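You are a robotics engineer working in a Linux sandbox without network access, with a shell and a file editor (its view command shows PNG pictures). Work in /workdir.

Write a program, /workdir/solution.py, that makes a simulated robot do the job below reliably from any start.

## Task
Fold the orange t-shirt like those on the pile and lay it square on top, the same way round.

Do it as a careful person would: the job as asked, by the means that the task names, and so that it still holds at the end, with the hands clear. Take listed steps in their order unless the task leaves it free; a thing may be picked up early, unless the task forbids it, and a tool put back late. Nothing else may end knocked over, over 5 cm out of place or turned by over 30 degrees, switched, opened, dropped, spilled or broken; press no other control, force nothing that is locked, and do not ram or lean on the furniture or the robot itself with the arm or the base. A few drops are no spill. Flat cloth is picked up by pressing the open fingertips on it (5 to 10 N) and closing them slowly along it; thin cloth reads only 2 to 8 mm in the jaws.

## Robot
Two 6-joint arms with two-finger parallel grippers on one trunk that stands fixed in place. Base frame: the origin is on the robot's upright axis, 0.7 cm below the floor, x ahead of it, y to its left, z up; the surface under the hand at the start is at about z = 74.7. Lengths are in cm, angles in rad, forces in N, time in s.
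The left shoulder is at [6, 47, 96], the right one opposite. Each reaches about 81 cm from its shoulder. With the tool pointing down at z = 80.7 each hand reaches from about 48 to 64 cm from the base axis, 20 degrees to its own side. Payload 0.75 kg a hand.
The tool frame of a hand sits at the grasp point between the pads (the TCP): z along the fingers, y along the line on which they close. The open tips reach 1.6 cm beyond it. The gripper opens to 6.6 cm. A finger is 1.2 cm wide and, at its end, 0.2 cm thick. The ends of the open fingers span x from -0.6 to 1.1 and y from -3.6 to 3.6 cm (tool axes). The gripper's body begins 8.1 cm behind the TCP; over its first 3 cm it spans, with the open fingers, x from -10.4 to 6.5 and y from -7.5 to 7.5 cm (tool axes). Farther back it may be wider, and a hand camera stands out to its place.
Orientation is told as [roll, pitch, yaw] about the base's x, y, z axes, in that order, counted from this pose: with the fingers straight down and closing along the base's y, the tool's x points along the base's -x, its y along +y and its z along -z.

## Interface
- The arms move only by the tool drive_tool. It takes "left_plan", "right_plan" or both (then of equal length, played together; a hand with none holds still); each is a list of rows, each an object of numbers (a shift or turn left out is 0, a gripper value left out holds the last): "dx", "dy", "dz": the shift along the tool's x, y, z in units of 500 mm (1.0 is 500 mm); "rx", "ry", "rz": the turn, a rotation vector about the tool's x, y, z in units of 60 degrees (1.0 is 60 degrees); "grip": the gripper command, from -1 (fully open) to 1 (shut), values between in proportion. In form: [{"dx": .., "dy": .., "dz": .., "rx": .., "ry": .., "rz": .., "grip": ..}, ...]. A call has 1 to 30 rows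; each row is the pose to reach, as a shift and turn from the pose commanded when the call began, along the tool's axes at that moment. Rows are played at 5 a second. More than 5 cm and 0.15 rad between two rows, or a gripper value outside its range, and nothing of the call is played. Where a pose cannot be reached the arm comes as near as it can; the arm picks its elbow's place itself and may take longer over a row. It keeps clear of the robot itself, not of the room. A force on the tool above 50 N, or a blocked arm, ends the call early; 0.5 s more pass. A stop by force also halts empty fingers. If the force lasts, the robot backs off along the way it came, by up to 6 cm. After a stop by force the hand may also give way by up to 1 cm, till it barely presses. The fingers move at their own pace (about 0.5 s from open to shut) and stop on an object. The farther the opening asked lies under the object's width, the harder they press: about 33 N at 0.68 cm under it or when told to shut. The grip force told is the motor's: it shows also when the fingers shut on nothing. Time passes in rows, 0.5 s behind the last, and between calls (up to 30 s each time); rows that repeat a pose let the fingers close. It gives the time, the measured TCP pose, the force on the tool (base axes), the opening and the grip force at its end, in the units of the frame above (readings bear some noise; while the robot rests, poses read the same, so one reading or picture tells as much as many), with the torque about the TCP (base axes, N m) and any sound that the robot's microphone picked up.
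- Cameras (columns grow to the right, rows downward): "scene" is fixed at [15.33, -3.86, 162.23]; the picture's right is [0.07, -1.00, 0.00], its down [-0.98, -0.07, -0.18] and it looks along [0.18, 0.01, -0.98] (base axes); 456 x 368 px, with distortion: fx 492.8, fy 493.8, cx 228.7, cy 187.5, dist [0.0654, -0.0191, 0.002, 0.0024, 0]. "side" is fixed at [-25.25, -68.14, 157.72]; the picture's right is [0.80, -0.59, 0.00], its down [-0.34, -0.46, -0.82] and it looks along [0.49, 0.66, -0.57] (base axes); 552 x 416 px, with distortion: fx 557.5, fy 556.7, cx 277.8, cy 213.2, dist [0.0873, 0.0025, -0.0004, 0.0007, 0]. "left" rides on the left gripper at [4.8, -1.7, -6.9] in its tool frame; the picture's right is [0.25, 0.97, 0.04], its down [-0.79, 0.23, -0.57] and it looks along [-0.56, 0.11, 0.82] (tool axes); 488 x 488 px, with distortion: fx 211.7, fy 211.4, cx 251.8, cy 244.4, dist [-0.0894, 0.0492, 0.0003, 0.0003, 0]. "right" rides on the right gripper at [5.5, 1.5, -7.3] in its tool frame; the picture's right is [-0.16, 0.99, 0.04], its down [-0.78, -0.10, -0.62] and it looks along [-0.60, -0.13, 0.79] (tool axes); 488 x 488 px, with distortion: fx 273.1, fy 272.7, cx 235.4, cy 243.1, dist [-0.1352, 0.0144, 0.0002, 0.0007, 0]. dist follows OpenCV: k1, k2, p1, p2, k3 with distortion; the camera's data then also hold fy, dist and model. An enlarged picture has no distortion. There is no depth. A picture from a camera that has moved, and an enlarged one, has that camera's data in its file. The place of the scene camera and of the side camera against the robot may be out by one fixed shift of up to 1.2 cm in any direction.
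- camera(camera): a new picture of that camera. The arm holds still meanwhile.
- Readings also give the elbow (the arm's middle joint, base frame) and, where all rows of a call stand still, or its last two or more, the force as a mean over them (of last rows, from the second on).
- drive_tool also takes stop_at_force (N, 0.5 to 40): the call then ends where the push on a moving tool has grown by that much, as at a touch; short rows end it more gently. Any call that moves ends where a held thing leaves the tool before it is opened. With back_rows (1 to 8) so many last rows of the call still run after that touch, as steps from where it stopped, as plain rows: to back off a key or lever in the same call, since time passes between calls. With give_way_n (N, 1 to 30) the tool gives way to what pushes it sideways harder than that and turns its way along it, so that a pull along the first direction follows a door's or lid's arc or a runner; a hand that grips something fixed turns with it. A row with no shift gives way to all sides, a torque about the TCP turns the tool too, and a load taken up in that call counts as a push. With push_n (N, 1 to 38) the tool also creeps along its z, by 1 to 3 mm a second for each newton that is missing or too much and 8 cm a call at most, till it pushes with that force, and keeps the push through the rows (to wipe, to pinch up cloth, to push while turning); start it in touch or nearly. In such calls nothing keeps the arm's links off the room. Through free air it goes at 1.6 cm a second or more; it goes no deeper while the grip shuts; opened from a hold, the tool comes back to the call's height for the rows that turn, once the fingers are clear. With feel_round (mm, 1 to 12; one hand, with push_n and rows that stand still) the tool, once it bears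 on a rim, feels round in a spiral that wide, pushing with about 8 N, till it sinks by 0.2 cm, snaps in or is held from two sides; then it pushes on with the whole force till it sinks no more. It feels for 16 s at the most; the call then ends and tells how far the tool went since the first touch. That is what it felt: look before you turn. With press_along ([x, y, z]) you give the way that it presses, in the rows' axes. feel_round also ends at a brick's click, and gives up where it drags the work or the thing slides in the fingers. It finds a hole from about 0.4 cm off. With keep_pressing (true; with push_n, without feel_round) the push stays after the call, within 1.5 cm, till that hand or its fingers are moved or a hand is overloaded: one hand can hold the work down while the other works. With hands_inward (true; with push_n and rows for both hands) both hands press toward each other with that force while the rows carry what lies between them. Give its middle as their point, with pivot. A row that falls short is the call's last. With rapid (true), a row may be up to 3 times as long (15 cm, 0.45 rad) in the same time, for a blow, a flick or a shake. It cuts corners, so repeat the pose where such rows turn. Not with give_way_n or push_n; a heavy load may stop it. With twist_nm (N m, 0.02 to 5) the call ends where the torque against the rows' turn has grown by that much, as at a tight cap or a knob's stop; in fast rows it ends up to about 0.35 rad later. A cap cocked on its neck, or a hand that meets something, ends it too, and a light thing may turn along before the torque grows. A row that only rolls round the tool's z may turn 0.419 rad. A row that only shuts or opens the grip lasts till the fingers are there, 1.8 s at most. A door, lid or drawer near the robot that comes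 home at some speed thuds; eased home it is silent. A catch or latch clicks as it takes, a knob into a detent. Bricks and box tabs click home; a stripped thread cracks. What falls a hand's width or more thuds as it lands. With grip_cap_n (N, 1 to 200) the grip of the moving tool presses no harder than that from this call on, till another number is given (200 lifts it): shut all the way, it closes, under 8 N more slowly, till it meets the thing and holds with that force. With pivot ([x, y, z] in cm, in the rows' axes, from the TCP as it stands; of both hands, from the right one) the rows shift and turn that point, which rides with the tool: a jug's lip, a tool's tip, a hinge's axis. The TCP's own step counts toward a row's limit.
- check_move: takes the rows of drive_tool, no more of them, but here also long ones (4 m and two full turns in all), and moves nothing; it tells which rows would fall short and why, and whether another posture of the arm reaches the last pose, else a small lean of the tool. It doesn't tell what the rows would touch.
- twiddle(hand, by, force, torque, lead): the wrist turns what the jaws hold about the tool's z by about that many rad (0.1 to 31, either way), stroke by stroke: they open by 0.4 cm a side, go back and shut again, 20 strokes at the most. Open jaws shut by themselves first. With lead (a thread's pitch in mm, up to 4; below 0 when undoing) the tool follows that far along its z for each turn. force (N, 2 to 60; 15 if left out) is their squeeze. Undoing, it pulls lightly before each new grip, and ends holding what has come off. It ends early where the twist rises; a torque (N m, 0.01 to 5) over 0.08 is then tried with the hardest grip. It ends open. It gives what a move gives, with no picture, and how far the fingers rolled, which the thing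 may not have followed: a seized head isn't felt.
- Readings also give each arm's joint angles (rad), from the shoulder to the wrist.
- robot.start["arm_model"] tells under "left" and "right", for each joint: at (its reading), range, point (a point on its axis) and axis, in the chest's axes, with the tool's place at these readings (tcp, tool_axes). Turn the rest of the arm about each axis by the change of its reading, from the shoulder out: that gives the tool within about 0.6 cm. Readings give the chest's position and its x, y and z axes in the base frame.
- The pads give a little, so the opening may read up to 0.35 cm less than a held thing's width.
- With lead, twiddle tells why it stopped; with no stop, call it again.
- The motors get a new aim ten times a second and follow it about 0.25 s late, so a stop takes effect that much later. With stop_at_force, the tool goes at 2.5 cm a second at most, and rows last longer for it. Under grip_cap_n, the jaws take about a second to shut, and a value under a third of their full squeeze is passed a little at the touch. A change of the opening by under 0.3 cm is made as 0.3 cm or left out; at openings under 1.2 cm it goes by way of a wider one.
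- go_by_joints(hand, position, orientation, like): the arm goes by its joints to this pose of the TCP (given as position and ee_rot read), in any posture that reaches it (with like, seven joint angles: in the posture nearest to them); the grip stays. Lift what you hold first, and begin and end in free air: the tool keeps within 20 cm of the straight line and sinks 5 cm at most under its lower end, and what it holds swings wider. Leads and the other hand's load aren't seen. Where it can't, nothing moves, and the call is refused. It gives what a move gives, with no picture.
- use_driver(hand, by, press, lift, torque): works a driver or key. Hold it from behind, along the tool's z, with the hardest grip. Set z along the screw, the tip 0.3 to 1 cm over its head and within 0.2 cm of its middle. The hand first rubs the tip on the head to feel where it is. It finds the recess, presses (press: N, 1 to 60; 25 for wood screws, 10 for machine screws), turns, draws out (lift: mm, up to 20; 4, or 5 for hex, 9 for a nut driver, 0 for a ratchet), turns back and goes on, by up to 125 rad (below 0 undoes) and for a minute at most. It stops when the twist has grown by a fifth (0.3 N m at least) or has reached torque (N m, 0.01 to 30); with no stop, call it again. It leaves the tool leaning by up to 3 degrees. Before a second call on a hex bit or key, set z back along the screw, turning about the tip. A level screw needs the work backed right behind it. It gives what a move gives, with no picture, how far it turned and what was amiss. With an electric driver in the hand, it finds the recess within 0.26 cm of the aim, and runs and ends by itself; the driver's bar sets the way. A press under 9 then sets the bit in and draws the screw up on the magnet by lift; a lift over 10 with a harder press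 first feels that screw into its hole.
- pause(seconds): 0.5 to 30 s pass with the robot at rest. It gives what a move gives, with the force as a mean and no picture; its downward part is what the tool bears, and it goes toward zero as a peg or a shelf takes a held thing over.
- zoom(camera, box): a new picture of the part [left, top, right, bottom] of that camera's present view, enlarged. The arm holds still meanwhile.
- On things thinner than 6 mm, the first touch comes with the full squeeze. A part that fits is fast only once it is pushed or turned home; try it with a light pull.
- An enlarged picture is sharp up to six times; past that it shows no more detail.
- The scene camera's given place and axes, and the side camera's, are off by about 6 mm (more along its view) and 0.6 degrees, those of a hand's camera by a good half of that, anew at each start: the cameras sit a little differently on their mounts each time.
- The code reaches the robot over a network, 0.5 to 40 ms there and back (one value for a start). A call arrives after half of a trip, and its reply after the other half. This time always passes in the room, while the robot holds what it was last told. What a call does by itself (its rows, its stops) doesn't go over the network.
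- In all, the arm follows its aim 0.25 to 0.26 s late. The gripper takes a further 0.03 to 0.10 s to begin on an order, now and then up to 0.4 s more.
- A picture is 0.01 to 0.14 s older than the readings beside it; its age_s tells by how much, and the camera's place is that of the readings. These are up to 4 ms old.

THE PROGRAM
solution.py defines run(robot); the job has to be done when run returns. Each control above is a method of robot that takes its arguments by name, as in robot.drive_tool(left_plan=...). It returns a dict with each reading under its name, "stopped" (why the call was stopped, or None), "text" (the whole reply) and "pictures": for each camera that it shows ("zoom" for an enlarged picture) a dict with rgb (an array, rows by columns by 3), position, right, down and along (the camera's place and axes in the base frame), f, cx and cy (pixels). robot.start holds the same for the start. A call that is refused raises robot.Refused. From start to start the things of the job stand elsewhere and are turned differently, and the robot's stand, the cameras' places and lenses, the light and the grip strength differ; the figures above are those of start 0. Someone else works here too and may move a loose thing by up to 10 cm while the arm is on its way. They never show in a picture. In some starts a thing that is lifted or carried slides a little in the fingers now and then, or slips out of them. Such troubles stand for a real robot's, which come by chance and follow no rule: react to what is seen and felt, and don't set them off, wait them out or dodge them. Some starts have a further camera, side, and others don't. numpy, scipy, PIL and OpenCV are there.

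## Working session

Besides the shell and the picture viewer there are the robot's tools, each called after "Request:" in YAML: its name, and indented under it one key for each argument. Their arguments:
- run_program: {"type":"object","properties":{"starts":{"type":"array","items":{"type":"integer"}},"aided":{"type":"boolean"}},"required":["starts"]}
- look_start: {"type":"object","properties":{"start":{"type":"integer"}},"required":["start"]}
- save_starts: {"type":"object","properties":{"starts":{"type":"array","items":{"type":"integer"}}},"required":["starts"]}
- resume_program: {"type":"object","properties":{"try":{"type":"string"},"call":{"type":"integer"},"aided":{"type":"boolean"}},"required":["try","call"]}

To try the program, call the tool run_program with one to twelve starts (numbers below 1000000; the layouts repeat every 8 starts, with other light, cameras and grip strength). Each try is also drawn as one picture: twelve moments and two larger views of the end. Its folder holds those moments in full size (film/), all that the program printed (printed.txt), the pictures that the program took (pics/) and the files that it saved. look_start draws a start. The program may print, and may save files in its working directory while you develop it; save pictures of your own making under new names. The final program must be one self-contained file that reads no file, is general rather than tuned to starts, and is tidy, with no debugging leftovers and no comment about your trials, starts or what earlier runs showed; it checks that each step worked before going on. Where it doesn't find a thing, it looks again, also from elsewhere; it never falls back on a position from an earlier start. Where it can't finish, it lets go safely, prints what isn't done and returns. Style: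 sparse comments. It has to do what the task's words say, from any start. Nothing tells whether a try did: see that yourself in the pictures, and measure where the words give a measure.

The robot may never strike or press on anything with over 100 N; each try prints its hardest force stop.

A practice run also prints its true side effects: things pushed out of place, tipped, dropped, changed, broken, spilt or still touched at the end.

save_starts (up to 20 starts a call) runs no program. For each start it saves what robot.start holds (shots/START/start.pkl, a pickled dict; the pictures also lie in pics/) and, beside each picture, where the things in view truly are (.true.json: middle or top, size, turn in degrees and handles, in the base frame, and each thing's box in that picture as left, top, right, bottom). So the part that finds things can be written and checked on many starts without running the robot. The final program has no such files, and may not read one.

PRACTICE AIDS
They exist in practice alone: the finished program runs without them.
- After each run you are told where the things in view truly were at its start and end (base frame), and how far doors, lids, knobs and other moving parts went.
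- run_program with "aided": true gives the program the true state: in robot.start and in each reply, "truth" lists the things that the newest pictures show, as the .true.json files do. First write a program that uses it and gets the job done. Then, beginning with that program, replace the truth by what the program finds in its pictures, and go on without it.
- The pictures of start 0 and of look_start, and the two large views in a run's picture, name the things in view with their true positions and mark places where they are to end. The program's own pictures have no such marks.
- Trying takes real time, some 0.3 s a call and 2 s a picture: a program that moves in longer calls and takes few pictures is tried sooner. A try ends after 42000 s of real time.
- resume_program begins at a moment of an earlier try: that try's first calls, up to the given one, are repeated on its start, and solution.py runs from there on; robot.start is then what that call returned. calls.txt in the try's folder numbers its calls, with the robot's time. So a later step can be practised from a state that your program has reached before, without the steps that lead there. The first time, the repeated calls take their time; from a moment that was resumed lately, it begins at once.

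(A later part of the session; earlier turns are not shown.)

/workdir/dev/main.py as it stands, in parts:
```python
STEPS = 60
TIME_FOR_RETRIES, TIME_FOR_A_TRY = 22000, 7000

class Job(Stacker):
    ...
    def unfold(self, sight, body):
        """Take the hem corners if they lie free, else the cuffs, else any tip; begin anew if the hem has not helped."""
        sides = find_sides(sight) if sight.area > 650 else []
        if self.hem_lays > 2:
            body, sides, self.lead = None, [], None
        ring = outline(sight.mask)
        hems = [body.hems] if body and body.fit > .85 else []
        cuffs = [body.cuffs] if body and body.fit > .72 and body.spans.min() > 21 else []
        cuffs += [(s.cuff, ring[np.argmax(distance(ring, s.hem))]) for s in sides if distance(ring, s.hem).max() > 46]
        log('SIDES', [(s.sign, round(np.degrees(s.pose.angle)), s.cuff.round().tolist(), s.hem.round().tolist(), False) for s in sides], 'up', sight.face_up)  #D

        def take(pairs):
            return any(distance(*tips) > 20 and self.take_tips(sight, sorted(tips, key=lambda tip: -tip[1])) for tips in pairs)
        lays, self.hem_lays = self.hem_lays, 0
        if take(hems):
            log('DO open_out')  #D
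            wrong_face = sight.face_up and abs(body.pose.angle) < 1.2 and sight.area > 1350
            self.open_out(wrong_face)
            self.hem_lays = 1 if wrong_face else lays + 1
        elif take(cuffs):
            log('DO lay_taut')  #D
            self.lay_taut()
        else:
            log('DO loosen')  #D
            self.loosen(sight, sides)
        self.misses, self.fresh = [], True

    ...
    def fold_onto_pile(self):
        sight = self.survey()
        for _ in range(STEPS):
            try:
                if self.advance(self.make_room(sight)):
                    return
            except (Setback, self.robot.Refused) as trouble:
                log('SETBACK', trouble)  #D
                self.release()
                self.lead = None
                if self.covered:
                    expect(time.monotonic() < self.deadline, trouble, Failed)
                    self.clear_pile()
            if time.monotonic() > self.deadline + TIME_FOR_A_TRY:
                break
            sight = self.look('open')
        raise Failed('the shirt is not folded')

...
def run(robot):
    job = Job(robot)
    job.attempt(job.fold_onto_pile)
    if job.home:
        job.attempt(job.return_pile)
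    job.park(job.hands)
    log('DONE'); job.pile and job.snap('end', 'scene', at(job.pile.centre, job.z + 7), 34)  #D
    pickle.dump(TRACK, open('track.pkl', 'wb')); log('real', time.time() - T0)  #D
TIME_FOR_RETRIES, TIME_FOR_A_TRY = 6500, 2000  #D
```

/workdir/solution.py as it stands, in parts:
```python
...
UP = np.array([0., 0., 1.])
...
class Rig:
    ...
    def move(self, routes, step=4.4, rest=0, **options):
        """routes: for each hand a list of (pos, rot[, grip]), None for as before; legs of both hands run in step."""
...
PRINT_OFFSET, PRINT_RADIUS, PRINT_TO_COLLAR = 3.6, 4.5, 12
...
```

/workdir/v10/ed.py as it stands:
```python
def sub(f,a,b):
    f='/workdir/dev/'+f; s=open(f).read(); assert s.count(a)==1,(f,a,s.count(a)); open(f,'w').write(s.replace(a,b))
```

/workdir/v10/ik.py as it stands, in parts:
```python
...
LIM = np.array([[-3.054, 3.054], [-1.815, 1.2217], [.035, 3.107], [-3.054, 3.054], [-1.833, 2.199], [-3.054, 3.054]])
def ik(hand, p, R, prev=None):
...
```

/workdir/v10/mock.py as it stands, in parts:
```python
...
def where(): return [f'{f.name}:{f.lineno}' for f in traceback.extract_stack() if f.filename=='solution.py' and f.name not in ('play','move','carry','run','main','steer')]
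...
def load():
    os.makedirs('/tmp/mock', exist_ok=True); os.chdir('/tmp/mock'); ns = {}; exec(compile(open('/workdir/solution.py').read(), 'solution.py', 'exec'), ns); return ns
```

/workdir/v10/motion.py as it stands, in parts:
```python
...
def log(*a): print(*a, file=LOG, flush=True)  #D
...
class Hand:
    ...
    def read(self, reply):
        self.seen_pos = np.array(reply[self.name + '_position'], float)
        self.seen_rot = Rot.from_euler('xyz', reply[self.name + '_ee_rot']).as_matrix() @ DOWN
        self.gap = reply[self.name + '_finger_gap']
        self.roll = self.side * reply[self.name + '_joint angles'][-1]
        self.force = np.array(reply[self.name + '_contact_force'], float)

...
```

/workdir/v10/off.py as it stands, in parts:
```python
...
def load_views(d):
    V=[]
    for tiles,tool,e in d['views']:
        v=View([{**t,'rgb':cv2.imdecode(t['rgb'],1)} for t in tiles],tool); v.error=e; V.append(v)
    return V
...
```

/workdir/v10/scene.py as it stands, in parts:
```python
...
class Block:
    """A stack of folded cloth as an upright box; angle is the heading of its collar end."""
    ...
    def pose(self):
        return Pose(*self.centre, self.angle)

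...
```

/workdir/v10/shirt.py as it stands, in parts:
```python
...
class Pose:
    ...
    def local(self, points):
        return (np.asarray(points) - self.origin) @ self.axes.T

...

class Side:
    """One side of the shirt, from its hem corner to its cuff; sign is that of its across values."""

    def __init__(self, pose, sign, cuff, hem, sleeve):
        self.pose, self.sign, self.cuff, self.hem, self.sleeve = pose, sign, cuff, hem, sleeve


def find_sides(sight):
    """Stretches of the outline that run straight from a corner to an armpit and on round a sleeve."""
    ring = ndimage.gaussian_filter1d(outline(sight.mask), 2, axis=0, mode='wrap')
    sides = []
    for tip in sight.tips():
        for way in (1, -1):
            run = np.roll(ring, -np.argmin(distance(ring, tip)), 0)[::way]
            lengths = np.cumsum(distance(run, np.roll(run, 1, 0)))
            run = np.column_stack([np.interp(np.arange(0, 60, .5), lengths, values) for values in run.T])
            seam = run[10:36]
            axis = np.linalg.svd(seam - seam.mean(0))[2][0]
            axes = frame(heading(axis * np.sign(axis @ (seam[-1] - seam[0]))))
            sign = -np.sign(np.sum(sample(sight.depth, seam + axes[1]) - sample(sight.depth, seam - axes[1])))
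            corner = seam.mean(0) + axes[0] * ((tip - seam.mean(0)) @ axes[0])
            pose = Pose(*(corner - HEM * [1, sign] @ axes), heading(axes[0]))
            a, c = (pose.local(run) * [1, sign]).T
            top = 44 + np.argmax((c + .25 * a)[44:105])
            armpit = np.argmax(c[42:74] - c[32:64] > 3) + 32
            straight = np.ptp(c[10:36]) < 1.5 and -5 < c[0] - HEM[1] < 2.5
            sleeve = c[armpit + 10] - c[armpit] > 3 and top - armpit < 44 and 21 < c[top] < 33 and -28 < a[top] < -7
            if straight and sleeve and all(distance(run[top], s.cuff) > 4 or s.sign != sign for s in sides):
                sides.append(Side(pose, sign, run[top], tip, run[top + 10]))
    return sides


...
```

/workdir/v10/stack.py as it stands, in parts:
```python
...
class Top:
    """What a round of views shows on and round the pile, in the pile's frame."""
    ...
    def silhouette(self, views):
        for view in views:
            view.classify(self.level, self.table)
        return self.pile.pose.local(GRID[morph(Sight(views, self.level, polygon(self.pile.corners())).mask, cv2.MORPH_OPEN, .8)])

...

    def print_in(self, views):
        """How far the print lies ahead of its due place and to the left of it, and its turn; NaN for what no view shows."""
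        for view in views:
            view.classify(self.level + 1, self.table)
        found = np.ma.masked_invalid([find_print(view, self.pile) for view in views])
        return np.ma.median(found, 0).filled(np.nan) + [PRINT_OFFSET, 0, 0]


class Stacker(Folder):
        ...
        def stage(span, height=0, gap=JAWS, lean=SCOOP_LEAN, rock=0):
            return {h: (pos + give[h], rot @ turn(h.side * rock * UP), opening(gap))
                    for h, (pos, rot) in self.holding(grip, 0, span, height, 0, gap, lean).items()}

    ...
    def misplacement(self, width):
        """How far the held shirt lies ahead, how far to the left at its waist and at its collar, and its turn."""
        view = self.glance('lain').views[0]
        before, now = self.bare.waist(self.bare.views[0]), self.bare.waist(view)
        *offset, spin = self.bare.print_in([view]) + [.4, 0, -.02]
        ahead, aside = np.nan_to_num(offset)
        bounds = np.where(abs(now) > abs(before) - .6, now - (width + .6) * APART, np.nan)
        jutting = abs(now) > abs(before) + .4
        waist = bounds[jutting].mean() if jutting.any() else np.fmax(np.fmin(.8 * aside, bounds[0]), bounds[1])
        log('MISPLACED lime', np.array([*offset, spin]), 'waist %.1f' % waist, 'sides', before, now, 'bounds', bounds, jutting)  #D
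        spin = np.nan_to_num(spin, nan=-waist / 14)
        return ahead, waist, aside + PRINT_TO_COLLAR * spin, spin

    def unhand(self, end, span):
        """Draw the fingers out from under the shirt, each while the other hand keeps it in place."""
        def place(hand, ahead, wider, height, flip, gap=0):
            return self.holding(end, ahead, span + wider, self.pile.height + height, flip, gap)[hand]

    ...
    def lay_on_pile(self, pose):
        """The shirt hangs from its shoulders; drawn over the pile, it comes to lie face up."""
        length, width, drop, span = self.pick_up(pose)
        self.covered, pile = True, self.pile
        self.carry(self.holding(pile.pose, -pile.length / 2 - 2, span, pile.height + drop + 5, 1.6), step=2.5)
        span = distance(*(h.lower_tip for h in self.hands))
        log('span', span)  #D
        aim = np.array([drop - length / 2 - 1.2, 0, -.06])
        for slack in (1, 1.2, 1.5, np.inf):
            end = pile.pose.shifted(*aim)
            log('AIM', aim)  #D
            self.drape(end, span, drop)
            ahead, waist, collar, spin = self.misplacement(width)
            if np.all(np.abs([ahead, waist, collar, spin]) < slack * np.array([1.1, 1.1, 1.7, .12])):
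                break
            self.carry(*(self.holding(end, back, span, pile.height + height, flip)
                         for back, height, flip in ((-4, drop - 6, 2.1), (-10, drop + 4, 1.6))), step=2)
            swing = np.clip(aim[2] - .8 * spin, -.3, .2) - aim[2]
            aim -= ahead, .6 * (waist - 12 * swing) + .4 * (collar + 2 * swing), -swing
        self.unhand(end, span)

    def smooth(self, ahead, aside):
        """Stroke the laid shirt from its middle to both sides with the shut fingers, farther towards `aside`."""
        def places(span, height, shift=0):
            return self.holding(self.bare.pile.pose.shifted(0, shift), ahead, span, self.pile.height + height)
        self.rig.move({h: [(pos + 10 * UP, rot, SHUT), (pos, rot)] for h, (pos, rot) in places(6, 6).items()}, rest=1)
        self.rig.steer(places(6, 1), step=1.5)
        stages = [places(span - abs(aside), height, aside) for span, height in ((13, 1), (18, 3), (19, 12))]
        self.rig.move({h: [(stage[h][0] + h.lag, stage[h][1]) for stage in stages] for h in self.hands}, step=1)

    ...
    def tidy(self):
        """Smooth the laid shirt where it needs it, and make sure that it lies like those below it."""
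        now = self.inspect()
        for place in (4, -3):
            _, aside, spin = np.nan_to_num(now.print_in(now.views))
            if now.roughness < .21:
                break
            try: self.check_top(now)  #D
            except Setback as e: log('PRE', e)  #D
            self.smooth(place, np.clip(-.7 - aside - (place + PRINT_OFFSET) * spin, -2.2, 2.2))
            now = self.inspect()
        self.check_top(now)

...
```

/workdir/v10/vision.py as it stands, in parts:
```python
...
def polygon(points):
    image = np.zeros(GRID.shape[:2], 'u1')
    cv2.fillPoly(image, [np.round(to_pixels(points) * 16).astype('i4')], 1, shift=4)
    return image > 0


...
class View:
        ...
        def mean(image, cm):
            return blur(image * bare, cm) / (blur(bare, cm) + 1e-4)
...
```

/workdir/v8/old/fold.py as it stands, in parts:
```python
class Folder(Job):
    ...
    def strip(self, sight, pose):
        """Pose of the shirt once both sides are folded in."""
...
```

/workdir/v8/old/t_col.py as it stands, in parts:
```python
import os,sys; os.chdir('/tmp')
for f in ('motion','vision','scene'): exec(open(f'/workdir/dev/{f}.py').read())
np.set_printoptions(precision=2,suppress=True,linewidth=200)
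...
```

```bash
cd /workdir/dev; cat off.py t_lime.py; COLS=6 python3 last.py 056 270 lain:32:0,lain:32
```

```text
import os,sys,glob; os.makedirs('/tmp/mock',exist_ok=True); os.chdir('/tmp/mock')
for _f in ('motion','vision','scene','shirt','job'): exec(compile(open(f'/workdir/dev/{_f}.py').read(),_f+'.py','exec'))
def load_views(d):
    V=[]
    for tiles,tool,e in d['views']:
        v=View([{**t,'rgb':cv2.imdecode(t['rgb'],1)} for t in tiles],tool); v.error=e; V.append(v)
    return V
def load_look(f,full=False):
    d=pickle.load(open(f,'rb')); p=d['pile']; d['pile']=Block(p['centre'],p['angle'],p['length'],p['width'],p['height'])
    if full:
        V=load_views(d); top=polygon(d['table'])
        for v in V: v.classify(d['z'],top)
        s=Sight(V,d['z'],top,d['pile'])
    else:
        s=Sight.__new__(Sight); s.mask=np.unpackbits(d['mask']).reshape(GRID.shape[:2])>0; s.area=area(s.mask)
        s.depth=blur(ndimage.distance_transform_edt(s.mask)-ndimage.distance_transform_edt(~s.mask),.3)/SCALE
    d['im']=cv2.imread(f[:-3]+'jpg'); d['tee']=next((t for t in d['truth'] if 'own_corners' in t),None)
    if not full:
        c=chroma(d['im'][...,::-1]); s.green=morph((c[...,0]<-.02)&(c[...,1]>.2),cv2.MORPH_CLOSE,.6)&s.mask
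    return s,d
def line(im,pts,col,closed=True): cv2.polylines(im,[np.round(to_pixels(pts)*16).astype('i4')],closed,col,1,cv2.LINE_AA,4)
def dot(im,p,col,r=2): cv2.circle(im,tuple(np.round(to_pixels(p[:2])).astype(int).tolist()),r,col,-1)
def sheet(ims,cols,sc=1,box=(52,-26)):
    ims=[cv2.resize(i[30:360,(64-box[0])*5:(64-box[1])*5],None,fx=sc,fy=sc,interpolation=cv2.INTER_AREA if sc<1 else cv2.INTER_CUBIC) for i in ims]; ims+=[ims[0]*0]*(-len(ims)%cols)
    cv2.imwrite('/workdir/m.png',np.vstack([np.hstack(ims[i:i+cols]) for i in range(0,len(ims),cols)]))
def text(im,s,row=0): cv2.putText(im,s,(66,48+18*row),0,.55,(255,255,255),3); cv2.putText(im,s,(66,48+18*row),0,.55,(0,0,0),1)
import sys; A=sys.argv[2:]; TAG=sys.argv[1]; sys.argv=['x']
exec(open('last.py').read().split("if __name")[0])
ims=[]
for a in A:
  for f in sorted(glob.glob(f'/workdir/runs/{a}*/look*_{TAG}.pkl')):
    d=pickle.load(open(f,'rb')); p=d['pile']; pile=Block(p['centre'],p['angle'],p['length'],p['width'],p['height']); L=[]
    for v in load_views(d):
        v.classify(d['z']+pile.height+3,polygon(d['table'])); l=find_print(v,pile)
        if l is not None: L.append(np.append(*l))
    px=200; S=34; im=best(d,pile.centre,S,px,pile.height+3,pile.angle)
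    def uv(l): return tuple(int(x) for x in ((S/2-np.array(l)[::-1])/S*px))
    l=np.nan_to_num(np.nanmedian(L,0))
    t=next(t for t in d['truth'] if 'own_corners' in t)
    print(f[14:],l,np.degrees(np.array(L)[:,2]).round(),np.array(L)[:,3].round(1),'collar %.1f true %.1f'%(l[1]+12*l[2],pile.pose.local(t['neck'][:2])[1]))
    cv2.circle(im,uv(l[:2]),int(4.5/S*px),(255,0,0),1); cv2.line(im,uv(l[:2]-8*frame(l[2])[0]),uv(l[:2]+14*frame(l[2])[0]),(255,0,0),1)
    cv2.rectangle(im,uv([pile.length/2,pile.width/2]),uv([-pile.length/2,-pile.width/2]),(255,255,255),1)
    cv2.putText(im,f.split('start')[1][:10]+' %.0f'%np.degrees(l[2]),(2,12),0,.45,(255,255,255),1); ims.append(im)
ims+=[ims[0]*0]*(-len(ims)%8)
cv2.imwrite('/workdir/m.png',np.vstack([np.hstack(ims[i:i+8]) for i in range(0,len(ims),8)]))
```

View /workdir/m.png

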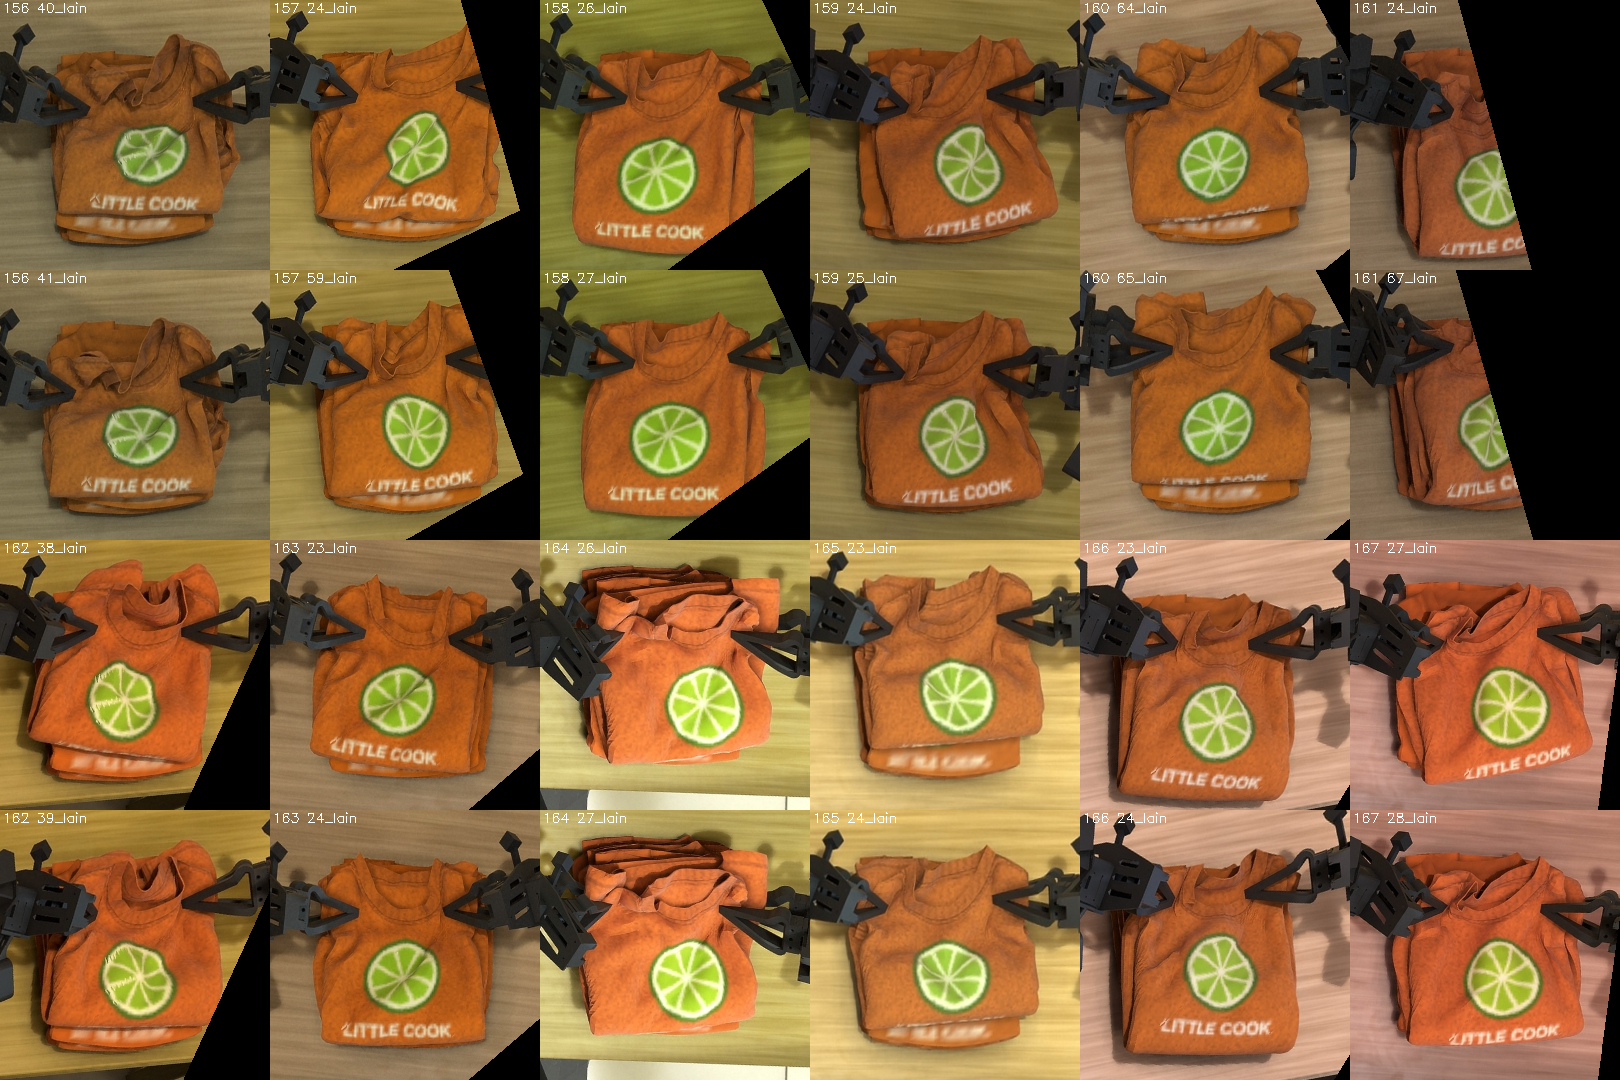

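```bash
cd /workdir/dev; cat > t_ends.py <<'E'
import sys; A=sys.argv[1:]
exec(open('off.py').read())
exec(open('/workdir/dev/stack.py').read().split('class Stacker')[0])
def top(d):
    t=Top.__new__(Top); p=d['pile']; t.pile=Block(p['centre'],p['angle'],p['length'],p['width'],p['height']); t.table=polygon(d['table']); t.level=d['z']+t.pile.height+2; t.half=np.array([t.pile.length,t.pile.width])/2; return t
R=[]
for D in sorted(sum((glob.glob(f'/workdir/runs/{r}_*') for r in A),[])):
    fs=sorted(glob.glob(D+'/look*.pkl'),key=lambda f:int(f.split('/look')[1].split('_')[0])); tags=[f.split('_')[-1][:-4] for f in fs]
    for i,t in enumerate(tags[:-1]):
        if t=='packet': pk=fs[i]
        if t=='lain' and tags[i+1]=='top':
            b,l,n=(pickle.load(open(f,'rb')) for f in (pk,fs[i],fs[i+1])); T=top(b)
            def ends(V):
                S=T.silhouette(V); return np.array([S[:,0].max(),-S[:,0].min()])-T.half[0]
            b['views']=b['views'][:1]; Vl=load_views(l); Vn=load_views(n)
            e0,e1,e2=ends(load_views(b)),ends(Vl),ends(Vn); lime=T.print_in(Vl)[0]
            tee=next(x for x in n['truth'] if 'own_corners' in x); xs=np.sort(T.pile.pose.local(np.array(tee['corners'])[:,:2])[:,0])
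            print(D[-3:],'eye',Vl[0].origin.round(),'bare',e0,'held',e1,'final',e2,'lime %.1f'%lime,'true mid %.1f'%xs.mean(),flush=True)
            R.append([*e0,*e1,*e2,lime,xs.mean()])
np.save('/tmp/ends.npy',R)
E
timeout 570 python3 t_ends.py 054 055 056
```

```text
133 eye [ 20.  10. 159.] bare [-0.53  1.44] held [0.58 0.67] final [1.01 0.05] lime -0.6 true mid 0.6
134 eye [ 26.   7. 158.] bare [-0.2   0.95] held [-0.18  1.63] final [-0.06  1.23] lime -1.0 true mid -0.9
136 eye [  1. -12. 155.] bare [-1.18  2.67] held [1.18 2.71] final [0.18 0.71] lime -0.7 true mid -0.2
137 eye [ 11.  13. 156.] bare [-0.84  2.21] held [0.18 2.68] final [0.43 2.13] lime -0.7 true mid -1.7
138 eye [ 63.  22. 156.] bare [ 1.57 -1.15] held [1.57 1.17] final [-0.76  1.21] lime -1.2 true mid -1.4
139 eye [ 16.   7. 157.] bare [-0.78  0.98] held [-0.09  1.47] final [0.79 0.79] lime -1.5 true mid -0.4
140 eye [  9.  -7. 154.] bare [-0.94  1.91] held [0.99 1.99] final [0.41 0.22] lime -0.8 true mid -0.2
142 eye [ 31.  10. 159.] bare [-0.06  0.02] held [-0.07  1.16] final [-0.31  1.17] lime -1.0 true mid -1.6
143 eye [ 43.  -9. 156.] bare [-1.87 -0.34] held [-1.88  1.58] final [0.93 1.33] lime -1.8 true mid -0.2
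144 eye [ 13.  16. 157.] bare [-0.89  1.73] held [1.15 1.77] final [0.39 0.37] lime -0.9 true mid -0.6
145 eye [ 10.  18. 155.] bare [-0.76  2.1 ] held [0.5  3.07] final [-0.35  2.75] lime -0.2 true mid -2.6
147 eye [ 16.  -0. 158.] bare [-0.49  1.35] held [0.68 1.37] final [0.88 0.24] lime 1.0 true mid 0.7
149 eye [ 12.   2. 159.] bare [-0.71  1.65] held [2.72 1.78] final [ 3.39 -0.2 ] lime 1.9 true mid 2.8
151 eye [  9. -16. 155.] bare [-0.84  1.73] held [0.77 1.93] final [0.36 1.47] lime -0.6 true mid -0.3
154 eye [ 14.  -4. 154.] bare [-0.81 -2.46] held [-0.2  -2.46] final [ 0.76 -0.56] lime -0.7 true mid -0.2
155 eye [ 18.  -1. 159.] bare [-0.26  0.79] held [-0.27  1.48] final [0.53 1.45] lime -0.6 true mid -1.0
156 eye [ 10.  -5. 154.] bare [-0.83  1.92] held [-0.71  1.95] final [-0.6  -0.36] lime -0.9 true mid -1.6
157 eye [ 13.  -3. 156.] bare [-0.68  1.5 ] held [-0.49  1.7 ] final [-1.05  1.51] lime -0.5 true mid -1.6
157 eye [ 13.  -3. 156.] bare [-0.92  1.76] held [1.26 1.85] final [ 1.35 -0.  ] lime 0.0 true mid 1.2
158 eye [ 15. -13. 154.] bare [-0.91  1.35] held [-0.43  2.34] final [-0.63  1.96] lime -0.8 true mid -1.6
159 eye [ 11.  -0. 156.] bare [-0.79  1.53] held [-0.27  1.53] final [-0.26  0.08] lime -0.5 true mid -0.7
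160 eye [  9. -19. 157.] bare [-0.95  1.92] held [2.41 1.95] final [ 3.25 -0.18] lime 0.5 true mid 2.1
161 eye [ 15.   9. 160.] bare [-0.62  1.64] held [-0.81  1.62] final [-0.38  0.78] lime -0.3 true mid -0.1
161 eye [ 15.   9. 160.] bare [-0.68  1.51] held [-0.67  1.45] final [2.06 0.43] lime 0.6 true mid 0.6
162 eye [ 15.  19. 159.] bare [-0.73  1.49] held [1.25 1.65] final [0.65 0.26] lime -1.0 true mid 0.5
163 eye [ 15. -21. 157.] bare [-0.66  1.16] held [-0.27  1.34] final [-0.08  0.4 ] lime -0.4 true mid -0.5
164 eye [ 57.  10. 154.] bare [ 1.68 -1.19] held [ 1.69 -0.57] final [ 1.27 -0.66] lime -0.4 true mid 1.4
165 eye [  9.   8. 196.] bare [-0.41  1.62] held [0.49 1.64] final [1.29 0.07] lime -0.5 true mid 0.3
166 eye [  9.  14. 154.] bare [-1.01  2.09] held [0.32 2.19] final [0.54 1.79] lime -0.1 true mid -0.9
167 eye [ 29.   7. 158.] bare [-0.18  0.45] held [-0.37  0.51] final [-0.44  0.49] lime -0.7 true mid -0.8
```

```bash
cd /workdir/dev; python3 - <<'E'
import numpy as np
np.set_printoptions(precision=2,suppress=True,linewidth=200)
R=np.load('/tmp/ends.npy'); b,h,f,l,m=R[:,:2],R[:,2:4],R[:,4:6],R[:,6],R[:,7]
j=np.where(h>b+.3,np.maximum(h,0),0); d=j[:,0]-j[:,1]
for name,y in (('mid',m),('sil',(f[:,0]-f[:,1])/2)):
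  print(name,y.mean(),y.std())
  for X in ([l],[l,d],[l,j[:,0],j[:,1]]):
    A=np.column_stack([*X,np.ones(len(l))]); c=np.linalg.lstsq(A,y,rcond=None)[0]; print(' ',c,(y-A@c).std())
for w,v in ((1,0),(.6,.5),(.7,.4),(.6,.6)):
  e=w*l+v*d; print(w,v,'mid',(m-e).mean(),(m-e).std(),'front',np.sort(f[:,0]-e)[-4:],'rear',np.sort(f[:,1]+e)[-4:])
E
```

```text
mid -0.3064077819747207 1.1801256417511603
  [0.96 0.15] 0.9550951106343479
  [ 0.41  0.57 -0.07] 0.7166000880934638
  [ 0.35  0.72 -0.49 -0.21] 0.7096690871165093
sil -0.08929103707093763 0.8007964726866195
  [0.59 0.19] 0.6804135377709135
  [0.21 0.38 0.04] 0.5321286491015541
  [ 0.19  0.44 -0.35 -0.02] 0.5305021371698143
1 0 mid 0.17168196163886004 0.9554605871303974 front [1.76 2.29 2.74 2.76] rear [1.46 1.71 1.72 2.56]
0.6 0.5 mid 0.015589079688153862 0.7262183515881958 front [1.74 2.09 2.42 2.82] rear [1.35 1.51 1.91 2.3 ]
0.7 0.4 mid 0.05636945095056671 0.7460970594303503 front [1.91 1.93 2.43 2.84] rear [1.37 1.59 1.87 2.22]
0.6 0.6 mid 0.022617682787099126 0.735557387074667 front [1.77 2.34 2.57 2.97] rear [1.57 1.58 1.94 2.57]
```

```bash
cd /workdir/dev; cat ik.py; cat > t_reach.py <<'E'
exec(open('off.py').read())
sys.path.insert(0,'/workdir/dev'); from ik import ik,LIM
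for D in sorted(glob.glob('/workdir/runs/05[4-6]_*')):
    T=pickle.load(open(D+'/track.pkl','rb')); L=[l for l in open(D+'/log.txt') if 'out of reach' in l]
    if not L: continue
    print(D[-3:],[l[70:150] for l in L[:2]])
    for name,rows,q,sp,sr,F,o,st in T:
        if st is True and name=='left':
            p,R,g=rows[-1]; w=p-20*R[:,2]-[6,47,96]; n=np.linalg.norm(w)
            print('   ',p,R[:,2],'len %.1f rise+elbow %.2f'%(n,np.arcsin(w[2]/n)+np.arccos(min(n/60,1))),np.array(q),ik(name,p,R))
print(LIM)
E
python3 t_reach.py
```

```text
import numpy as np
from scipy.spatial.transform import Rotation as Rot
DOWN = np.diag([-1., 1., -1.]); M0 = Rot.from_euler('y', np.pi / 2).as_matrix().T @ DOWN
LIM = np.array([[-3.054, 3.054], [-1.815, 1.2217], [.035, 3.107], [-3.054, 3.054], [-1.833, 2.199], [-3.054, 3.054]])
def ik(hand, p, R, prev=None):
    w = p - 20 * R[:, 2] - [6, 47 if hand == 'left' else -47, 96]; d = min(np.linalg.norm(w), 60.55); j1 = np.arctan2(w[1], w[0])
    e = np.arcsin(w[2] / np.linalg.norm(w)); a = np.arccos((30.6**2 + d * d - 900) / (2 * 30.6 * d)); b = np.arccos((900 + d * d - 30.6**2) / (60 * d))
    j2 = 1.375 - e - a; pitch = b - e; j3 = pitch + np.pi / 2 - j2
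    q = Rot.from_matrix(Rot.from_euler('ZY', [j1, pitch]).as_matrix().T @ R @ M0.T).as_euler('XYX')
    if prev is not None:
        c = [prev[3:] + (k - prev[3:] + np.pi) % (2 * np.pi) - np.pi for k in (q, np.array([q[0] + np.pi, -q[1], q[2] + np.pi]))]
        q = min(c, key=lambda k: abs(k - prev[3:]).sum())
    return np.array([j1, j2, j3, *q])
if __name__ == '__main__':
    import pickle
    T = pickle.load(open('/workdir/runs/009_start21/track.pkl', 'rb'))
    print(np.abs([ik(t[0], t[3], t[4], np.delete(t[2], 2)) - np.delete(t[2], 2) for t in T]).max(0))
    def upright(y, t=0): return Rot.from_euler('ZY', [y, -t]).as_matrix() @ DOWN
    for (x, y), a in list(zip([(49.4,-36.4),(48.4,-26.4),(41.8,-33.2),(47,-44.6),(38.6,-38),(53.8,-19.7),(50.9,-34.5),(42.7,-45.1)], [24,-36,41,-83,48,-2,18,33])) + [((45, -35), a) for a in (70, 90, 135, 180, -135)]:
        a = np.radians(a); out = []
        for flip in (1, -1):
            for t in (0, .3, .6, .8):
                R = upright(a, t) @ Rot.from_euler('z', -flip * np.pi / 2).as_matrix(); q = ik('right', np.array([x - 17 * np.cos(a), y - 17 * np.sin(a), 84]), R); out.append('%4.1f/%4.1f' % (q[4], q[5]))
            out.append('|')
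        print(round(np.degrees(a)), *out)
132 ['row 2 (row 2: joint 2 at its end (1 is at the shoulder); short by 0.3 cm and 0.1', 'row 2 (row 2: joint 2 at its end (1 is at the shoulder); short by 0.3 cm and 0.0']
    [36.88 29.55 77.98] [ 0.1  -0.86 -0.5 ] len 29.9 rise+elbow 0.78 [-0.04  0.62  0.    2.32  1.52  1.05 -1.75] [-0.01  0.61  2.3  -1.56  1.04  1.31]
    [37.03 28.31 77.92] [ 0.1  -0.86 -0.5 ] len 30.1 rise+elbow 0.77 [-0.01  0.62  0.    2.31  1.55  1.04 -1.76] [-0.05  0.61  2.3  -1.6   1.03  1.3 ]
    [36.77 30.5  76.48] [ 0.09 -0.75 -0.66] len 29.7 rise+elbow 0.84 [ 0.03  0.61  0.    2.3   1.55  0.94 -1.29] [-0.05  0.55  2.31 -1.49  0.84  1.19]
    [ 43.9   31.84 104.43] [ 0.1  -0.84 -0.54] len 40.8 rise+elbow 1.31 [-0.02  0.33  0.    2.07  1.2   1.11  0.59] [ 0.04  0.06  1.86 -1.05  1.32 -1.34]
144 ['ow 6 (row 6: joint 2 at its end (1 is at the shoulder); short by 0.5 cm and 0.01']
    [ 49.75 -10.71  83.3 ] [ 0.01 -0.96 -0.27] len 58.6 rise+elbow 0.09 [0.75 1.22 0.   0.74 1.52 0.79 2.08] [-0.72  1.24  0.71 -1.55  0.8  -2.06]
152 ["ow 1 (row 1: the arm can't take that pose from this posture; short by 0.0 cm and"]
    [60.35 16.27 87.28] [ 0.17 -0.49 -0.85] len 55.7 rise+elbow 0.53 [ 0.37  1.    0.    1.02  0.57  0.8  -1.03] [-0.39  0.82  1.   -0.48  0.99  0.9 ]
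153 ['ow 5 (row 5: joint 2 at its end (1 is at the shoulder); short by 0.8 cm and 0.03']
    [56.76 -5.75 81.19] [ 0.76 -0.29 -0.58] len 59.0 rise+elbow 0.13 [ 0.91  1.23  0.    0.65 -0.82  0.62  1.54] [-0.92  1.2   0.66  0.87  0.6  -1.6 ]
155 ["row 12 (row 12: the arm can't take that pose from this posture; short by 0.9 cm ", "row 1 (row 1: the arm can't take that pose from this posture; short by 3.7 cm an"]
    [ 35.5  32.  116. ] [-0.  0. -1.] len 51.9 rise+elbow 1.40 [ 0.73  0.22  0.    0.89 -0.18  1.84  0.54] [-0.47 -0.04  1.28 -0.    1.9   0.2 ]
157 ['ow 15 (row 15: joint 2 at its end (1 is at the shoulder); short by 1.1 cm and 0.']
    [54.   -2.   77.27] [ 0.34 -0.34 -0.88] len 59.0 rise+elbow 0.16 [ 0.78  1.22  0.    0.57  0.    0.88 -2.36] [-0.8   1.17  0.65 -0.    0.82  2.35]
160 ['ow 6 (row 6: joint 2 at its end (1 is at the shoulder); short by 1.2 cm and 0.03', 'ow 1 (row 1: joint 2 at its end (1 is at the shoulder); short by 0.8 cm and 0.03']
    [ 48.14 -10.65  84.  ] [-0.1  -0.97 -0.23] len 59.0 rise+elbow 0.06 [0.74 1.23 0.   0.72 1.48 0.92 1.98] [-0.71  1.27  0.66 -1.54  0.93 -1.95]
    [ 46.36 -11.47  82.66] [-0.12 -0.96 -0.27] len 58.6 rise+elbow 0.08 [0.74 1.23 0.   0.72 1.5  0.92 1.98] [-0.74  1.26  0.71 -1.53  0.9  -1.98]
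161 ['ow 6 (row 6: joint 2 at its end (1 is at the shoulder); short by 0.8 cm and 0.01', 'ow 1 (row 1: joint 2 at its end (1 is at the shoulder); short by 0.6 cm and 0.01']
    [ 49.46 -10.24  84.1 ] [-0.06 -0.97 -0.25] len 58.9 rise+elbow 0.07 [0.72 1.22 0.   0.73 1.5  0.88 2.01] [-0.7   1.26  0.67 -1.53  0.88 -2.01]
    [ 48.44 -10.45  82.68] [-0.06 -0.96 -0.28] len 58.6 rise+elbow 0.08 [0.72 1.23 0.   0.73 1.51 0.88 2.01] [-0.72  1.26  0.71 -1.53  0.87 -2.02]
[[-3.05  3.05]
 [-1.81  1.22]
 [ 0.04  3.11]
 [-3.05  3.05]
 [-1.83  2.2 ]
 [-3.05  3.05]]
```

```bash
cd /workdir/dev; grep -h 'out of reach' ../runs/0[3-5]*/log.txt | grep -v SETBACK | cut -c1-260 | awk 'NR%2==0' | tail -32; for k in 160 162; do grep -B9 -m2 'SETBACK a hand' ../runs/056_start$k/log.txt | cut -c1-170; done
```

```text
  ! None ["right hand out of reach, approached as far as the arm can: row 1 (row 1: the arm would meet the robot's body; short by 2.0 cm and 0.0 rad)"]
  ! None ["right hand out of reach, approached as far as the arm can: row 1 (row 1: the arm would meet the robot's body; short by 3.4 cm and 0.0 rad)"]
  ! None ["right hand out of reach, approached as far as the arm can: row 1 (row 1: the arm would meet the robot's body; short by 0.0 cm and 0.0 rad)"]
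  ! None ["right hand out of reach, approached as far as the arm can: row 1 (row 1: the arm would meet the robot's body; short by 1.6 cm and 0.0 rad)"]
  ! None ['left hand out of reach, approached as far as the arm can: row 2 (row 2: joint 2 at its end (1 is at the shoulder); short by 0.4 cm and 0.0 rad)']
  ! None ["right hand out of reach, approached as far as the arm can: row 1 (row 1: the arm would meet the robot's body; short by 2.2 cm and 0.017 rad)"]
  ! None ["left hand out of reach, approached as far as the arm can: row 1 (row 1: the arm would meet the robot's body; short by 2.2 cm and 0.0 rad)"]
  ! None ["left hand out of reach, approached as far as the arm can: row 1 (row 1: the arm would meet the robot's body; short by 3.0 cm and 0.0 rad)"]
  ! None ["left hand out of reach, approached as far as the arm can: row 3 (row 3: the arm would meet the robot's body; short by 0.0 cm and 0.0 rad)"]
  ! None ["left hand out of reach, approached as far as the arm can: row 1 (row 1: the arm would meet the robot's body; short by 3.1 cm and 0.0 rad)"]
  ! None ["left hand out of reach, approached as far as the arm can: row 1 (row 1: the arm would meet the robot's body; short by 3.2 cm and 0.017 rad)"]
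  ! None ["left hand out of reach, approached as far as the arm can: row 1 (row 1: the arm would meet the robot's body; short by 3.1 cm and 0.0 rad)"]
  ! None ["left hand out of reach, approached as far as the arm can: row 1 (row 1: the arm would meet the robot's body; short by 3.3 cm and 0.0 rad)"]
  ! None ["right hand out of reach, approached as far as the arm can: row 1 (row 1: the arm would meet the robot's body; short by 0.3 cm and 0.0 rad)"]
  ! None ["left hand out of reach, approached as far as the arm can: row 1 (row 1: the arm would meet the robot's body; short by 1.1 cm and 0.0 rad)"]
  ! stopped in row 9 (right hand): the held thing left the tool; the commanded pose is now the measured one ['right hand out of reach, approached as far as the arm can: row 8 (row 8: joint 2 at its end (1 is at the shoulder); short by 0.1 cm and 0.0 rad)', 'st
  ! None ["right hand out of reach, approached as far as the arm can: row 1 (row 1: the arm would meet the robot's body; short by 0.7 cm and 0.017 rad)"]
  ! None ["right hand out of reach, approached as far as the arm can: row 1 (row 1: the arm would meet the robot's body; short by 2.5 cm and 0.0 rad)"]
  ! None ["left hand out of reach, approached as far as the arm can: row 15 (row 15: the arm would meet the robot's body; short by 0.6 cm and 0.0 rad)"]
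  ! None ["right hand out of reach, approached as far as the arm can: row 1 (row 1: the arm would meet the robot's body; short by 1.8 cm and 0.017 rad)"]
  ! None ['right hand out of reach, approached as far as the arm can: row 3 (row 3: joint 2 at its end (1 is at the shoulder); short by 0.0 cm and 0.0 rad)']
  ! None ['right hand out of reach, approached as far as the arm can: row 9 (row 9: joint 2 at its end (1 is at the shoulder); short by 0.4 cm and 0.0 rad)']
  ! None ['right hand out of reach, approached as far as the arm can: row 1 (row 1: joint 2 at its end (1 is at the shoulder); short by 0.4 cm and 0.0 rad)']
  ! None ['right hand out of reach, approached as far as the arm can: row 2 (row 2: joint 2 at its end (1 is at the shoulder); short by 0.3 cm and 0.017 rad)']
  ! None ['right hand out of reach, approached as far as the arm can: row 6 (row 6: joint 2 at its end (1 is at the shoulder); short by 1.0 cm and 0.052 rad)']
  ! None ["left hand out of reach, approached as far as the arm can: row 1 (row 1: the arm can't take that pose from this posture; short by 0.0 cm and 0.052 rad)"]
  ! None ["right hand out of reach, approached as far as the arm can: row 12 (row 12: the arm can't take that pose from this posture; short by 0.9 cm and 0.0 rad)"]
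  ! None ["right hand out of reach, approached as far as the arm can: row 1 (row 1: the arm can't take that pose from this posture; short by 3.5 cm and 0.017 rad)"]
  ! None ["right hand out of reach, approached as far as the arm can: row 1 (row 1: the arm can't take that pose from this posture; short by 1.1 cm and 0.035 rad)"]
  ! None ['left hand out of reach, approached as far as the arm can: row 15 (row 15: joint 2 at its end (1 is at the shoulder); short by 1.1 cm and 0.035 rad)']
  ! None ['left hand out of reach, approached as far as the arm can: row 1 (row 1: joint 2 at its end (1 is at the shoulder); short by 0.8 cm and 0.035 rad)']
  ! None ['left hand out of reach, approached as far as the arm can: row 1 (row 1: joint 2 at its end (1 is at the shoulder); short by 0.6 cm and 0.017 rad)']
  l t110.3 (6s) cmd [39.3  8.7 77.8] err [-0.5  0.8 -0.8] F [-6.6  6.7  1. ] gap 5.59 
  l t111.0 (6s) cmd [39.9  8.3 78.1] err [-0.5  0.6 -0.9] F [-5.3  7.5  1.7] gap 5.59 
  l t113.5 (30s) cmd [39.2  5.6 77.9] err [ 0.2  0.7 -1.7] F [-5.8  8.5  8.3] gap 0.05 {'push_n': 6}
  l t116.2 (30s) cmd [39.2  5.5 87. ] err [-0.4  0.9 -3. ] F [ 0.3  1.5 -4. ] gap 4.51 
pinch left [38.23  4.67] -104 [ -5.   0. -14.]
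  l t118.0 (13s) cmd [39.5  9.5 80.7] err [-0.1  0.  -1. ] F [ 0.6 -2.5  2.8] gap 5.59 
  l t118.8 (7s) cmd [39.   7.5 78.3] err [-0.4  0.7 -1.4] F [-6.9  7.   2.1] gap 5.59 
  l t119.5 (6s) cmd [39.4  6.9 78.8] err [-0.3  0.7 -1.5] F [-5.6  7.4  1.5] gap 5.59 
  l t122.0 (21s) cmd [38.7  4.2 78.6] err [ 0.   0.6 -2.3] F [-6.1  7.6  7.9] gap 0.00 {'push_n': 6}
SETBACK a hand has no hold of the cloth
--
  l t298.6 (8s) cmd [41.2 11.9 77.7] err [-0.5  0.7 -0.7] F [-5.1  5.1  1.7] gap 5.69 
  l t299.3 (8s) cmd [41.6 11.4 78.1] err [-0.4  0.7 -0.9] F [-5.9  6.7  2.4] gap 5.69 
  l t301.8 (28s) cmd [41.5  8.6 77.9] err [ 0.1  1.8 -1.7] F [-9.6 13.5 10.2] gap 0.00 {'push_n': 6}
  l t303.6 (21s) cmd [41.5  8.5 86.9] err [-0.6  0.7 -2.4] F [-1.4  0.6 -3.8] gap 4.54 
pinch left [40.99  7.5 ] -92 [-5.  0. -2.]
  l t305.3 (21s) cmd [41.2 12.5 80.7] err [-0.   0.3 -0.4] F [ 0.9 -1.7  2.8] gap 5.59 
  l t306.0 (9s) cmd [41.1 10.2 77.8] err [-0.5  0.8 -0.9] F [-5.2  5.8  0.9] gap 5.59 
  l t306.7 (9s) cmd [41.6  9.7 78.2] err [-0.4  0.7 -0.9] F [-5.6  6.4  1.2] gap 5.59 
  l t309.2 (29s) cmd [41.5  6.9 78. ] err [ 0.2  1.9 -1.9] F [-10.7  15.1   9.8] gap 0.00 {'push_n': 6}
SETBACK a hand has no hold of the cloth
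  l t68.0 (12s) cmd [58.  13.  77.6] err [-0.3  0.9 -1.9] F [11.5 -4.4  0.7] gap 5.60 
  l t68.7 (12s) cmd [57.8 12.4 78.3] err [-0.3  1.3 -2.6] F [ 2.9  1.3 -1.2] gap 5.60 
  l t71.2 (46s) cmd [55.2 11.4 78.1] err [ 0.9  1.3 -2.8] F [5.9 0.4 2.9] gap 0.00 {'push_n': 6}
  l t72.9 (31s) cmd [55.2 11.3 87.6] err [-0.5  0.3 -4.1] F [ 0.6 -0.2 -3.1] gap 4.51 
pinch left [53.49 10.96] -158 [ -5. -17. -67.]
  l t74.6 (17s) cmd [57.8 13.5 79.7] err [-0.4 -0.2 -2. ] F [-3.8  1.1  2.1] gap 5.63 
  l t75.3 (1s) cmd [56.4 12.9 78.4] err [ 0.3  0.7 -2.7] F [13.  -6.5  0.4] gap 5.66 
  l t76.0 (4s) cmd [55.7 12.1 79.1] err [ 0.2  1.1 -3.4] F [12.4 -4.5 -3. ] gap 5.66 
  l t78.5 (35s) cmd [53.1 11.  78.8] err [ 1.   0.9 -3.5] F [10.9 -1.8  4.5] gap 0.00 {'push_n': 6}
SETBACK a hand has no hold of the cloth
```

```bash
cd /workdir/dev; PYTHONPATH=. python3 - <<'E'
from ed import sub
sub('stack.py','''    def print_in(self, views):''','''    def overhangs(self, view):
        """How far cloth goes beyond the pile's collar end and beyond its other end."""
        along = self.silhouette([view])[:, 0]
        return np.array([along.max(initial=0), -along.min(initial=0)]) - self.half[0]

    def print_in(self, views):''')
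sub('stack.py','''        spin = np.nan_to_num(spin, nan=-waist / 14)
        return ahead, waist, aside + PRINT_TO_COLLAR * spin, spin''','''        spin = np.nan_to_num(spin, nan=-waist / 14)
        ends = self.bare.overhangs(view)
        front, rear = np.maximum(ends, 0) * (ends > self.bare.overhangs(self.bare.views[0]) + .3)
        log('ends', front, rear)  #D
        return .75 * ahead + .35 * (front - rear), waist, aside + PRINT_TO_COLLAR * spin, spin''')
sub('stack.py',"+ [.4, 0, -.02]","+ [.2, 0, -.02]")
sub('stack.py',"np.array([1.1, 1.1, 1.7, .12])","np.array([.8, 1.1, 1.7, .12])")
sub('stack.py',"with the shut fingers, farther towards `aside`.","with the shut fingers, farther and harder towards `aside`.")
sub('stack.py','''        self.rig.move({h: [(stage[h][0] + h.lag, stage[h][1]) for stage in stages] for h in self.hands}, step=1)''','''
        # The outstretched left arm sinks as it draws back.
        ease = {self.left: .6 - .3 * aside, self.right: .3 * aside}
        self.rig.move({h: [(stage[h][0] + h.lag + ease[h] * UP, stage[h][1]) for stage in stages] for h in self.hands}, step=1)''')
sub('stack.py',"if now.roughness < .21:","if now.roughness < .23:")
sub('stack.py',"np.clip(-.7 - aside -","np.clip(-.4 - aside -")
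sub('main.py',"STEPS = 60\nTIME_FOR_RETRIES, TIME_FOR_A_TRY = 22000, 7000","STEPS = 90\nTIME_FOR_RETRIES, TIME_FOR_A_TRY = 24000, 6500")
sub('main.py',"                log('SETBACK', trouble)  #D\n","                log('SETBACK', trouble)  #D\n                print('Setback:', trouble)\n")
# Side: only the cuff, the hem corner and the sign are used
sub('shirt.py','''class Side:
    """One side of the shirt, from its hem corner to its cuff; sign is that of its across values."""

    def __init__(self, pose, sign, cuff, hem, sleeve):
        self.pose, self.sign, self.cuff, self.hem, self.sleeve = pose, sign, cuff, hem, sleeve
''','''class Side:
    """One side of the shirt, from its hem corner to its cuff; sign is that of its across values."""

    def __init__(self, sign, cuff, hem):
        self.sign, self.cuff, self.hem = sign, cuff, hem
''')
sub('shirt.py',"Side(pose, sign, run[top], tip, run[top + 10])","Side(sign, run[top], tip)")
sub('unfold.py',"(s.sign, round(np.degrees(s.pose.angle)), s.cuff","(s.sign, s.cuff")
E
cat > final.py <<'E'
import re
HEAD='''"""Fold the orange t-shirt like those on the pile and lay it square on top.

The shirt is spread face down, its sides are folded in and its hem is folded up to the collar. The pile is slid to where
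both hands reach it, the folded shirt is turned over onto it, and the pile is pushed back to its place. Every step is
checked by sight or by the jaws; after a setback the shirt is spread again. Lengths are in cm, angles in rad.
"""
'''
parts=[]
for f in 'motion vision scene shirt job unfold fold stack main'.split():
    s=''.join(l for l in open(f'/workdir/dev/{f}.py') if not l.rstrip().endswith('#D'))
    parts.append(s.strip('\n'))
s=HEAD+'\n\n\n'.join(parts)+'\n'
s=re.sub(r"(self\.(?:look|glance))\((?:'\w+'|tag)(?:, )?",r'\1(',s)
s=re.sub(r"(def (?:look|glance|interpret)\(self(?:, views)?), tag",r'\1',s)
s=re.sub(r"(self\.interpret\(views), (?:'\w+'|tag)",r'\1',s)
s=re.sub(r'\n{3,}(?=    )','\n\n',s)
open('/workdir/solution.py','w').write(s)
E
python3 final.py; wc ../solution.py; grep -nE '\b(tag|log|snap|peek|VAR|pickle|truth|tee|TRACK)\b' ../solution.py; python3 -m pyflakes ../solution.py 2>&1 | head; awk 'length>140' ../solution.py | wc -l; python3 - <<'E'
import ast,re,collections
s=open('/workdir/solution.py').read(); t=ast.parse(s)
c=collections.Counter(re.findall(r'\w+',s))
for n in ast.walk(t):
    if isinstance(n,(ast.FunctionDef,ast.ClassDef)) and c[n.name]<2: print('unused def',n.name)
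loads={n.attr for n in ast.walk(t) if isinstance(n,ast.Attribute) and isinstance(n.ctx,ast.Load)}
print('attrs',{n.attr for n in ast.walk(t) if isinstance(n,ast.Attribute) and isinstance(n.ctx,ast.Store)}-loads)
names={n.id for n in ast.walk(t) if isinstance(n,ast.Name) and isinstance(n.ctx,ast.Load)}
print('defs',{n.name for n in ast.walk(t) if isinstance(n,ast.FunctionDef)}-loads-names)
print('globals',{n.id for b in t.body if isinstance(b,ast.Assign) for n in ast.walk(b) if isinstance(n,ast.Name) and isinstance(n.ctx,ast.Store)}-names)
for f in ast.walk(t):
    if isinstance(f,ast.FunctionDef):
        st={n.id for n in ast.walk(f) if isinstance(n,ast.Name) and isinstance(n.ctx,ast.Store)}|{a.arg for a in f.args.args}
        ld={n.id for n in ast.walk(f) if isinstance(n,ast.Name) and isinstance(n.ctx,ast.Load)}
        u=st-ld-{'_','self'}
        if u: print(f.name,u)
import builtins
allst={n.id for n in ast.walk(t) if isinstance(n,ast.Name) and isinstance(n.ctx,ast.Store)}|{n.arg for n in ast.walk(t) if isinstance(n,ast.arg)}|{n.name for n in ast.walk(t) if isinstance(n,(ast.FunctionDef,ast.ClassDef))}
print('undefined',names-allst-set(dir(builtins)))
E
```

```text
 1700 11054 87091 ../solution.py
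325:        grey = np.log(rgb.mean(2) + 4)
353:        greys = [np.log(tile['rgb'][..., :2].sum(2, dtype='f4') + 8) for tile in self.tiles]
452:    logs = np.log(blur(rgb, .15) + 4)
488:    steps = sum(np.linalg.norm(np.gradient(blur(np.log(v.rgb + 4), .3), axis=(0, 1)), axis=(0, 3)) * morph(v.rgb.max(2) > 0, cv2.MORPH_ERODE, 1.2)
python3.13: No module named pyflakes
12
attrs set()
defs set()
globals {'UNDERCUFF', 'HALF', 'CUFF', 'NAPE'}
limes {'centre'}
find_block {'radius'}
undefined {'least_squares', 'Rot', 'permutations', 'cv2', 'time', 'ndimage', 'np'}Traceback (most recent call last):
  File "<stdin>", line 38, in <module>
  File "/workdir/dev/ed.py", line 2, in sub
    f='/workdir/dev/'+f; s=open(f).read(); assert s.count(a)==1,(f,a,s.count(a)); open(f,'w').write(s.replace(a,b))
                                                  ^^^^^^^^^^^^^
AssertionError: ('/workdir/dev/unfold.py', '(s.sign, round(np.degrees(s.pose.angle)), s.cuff', 0)
```

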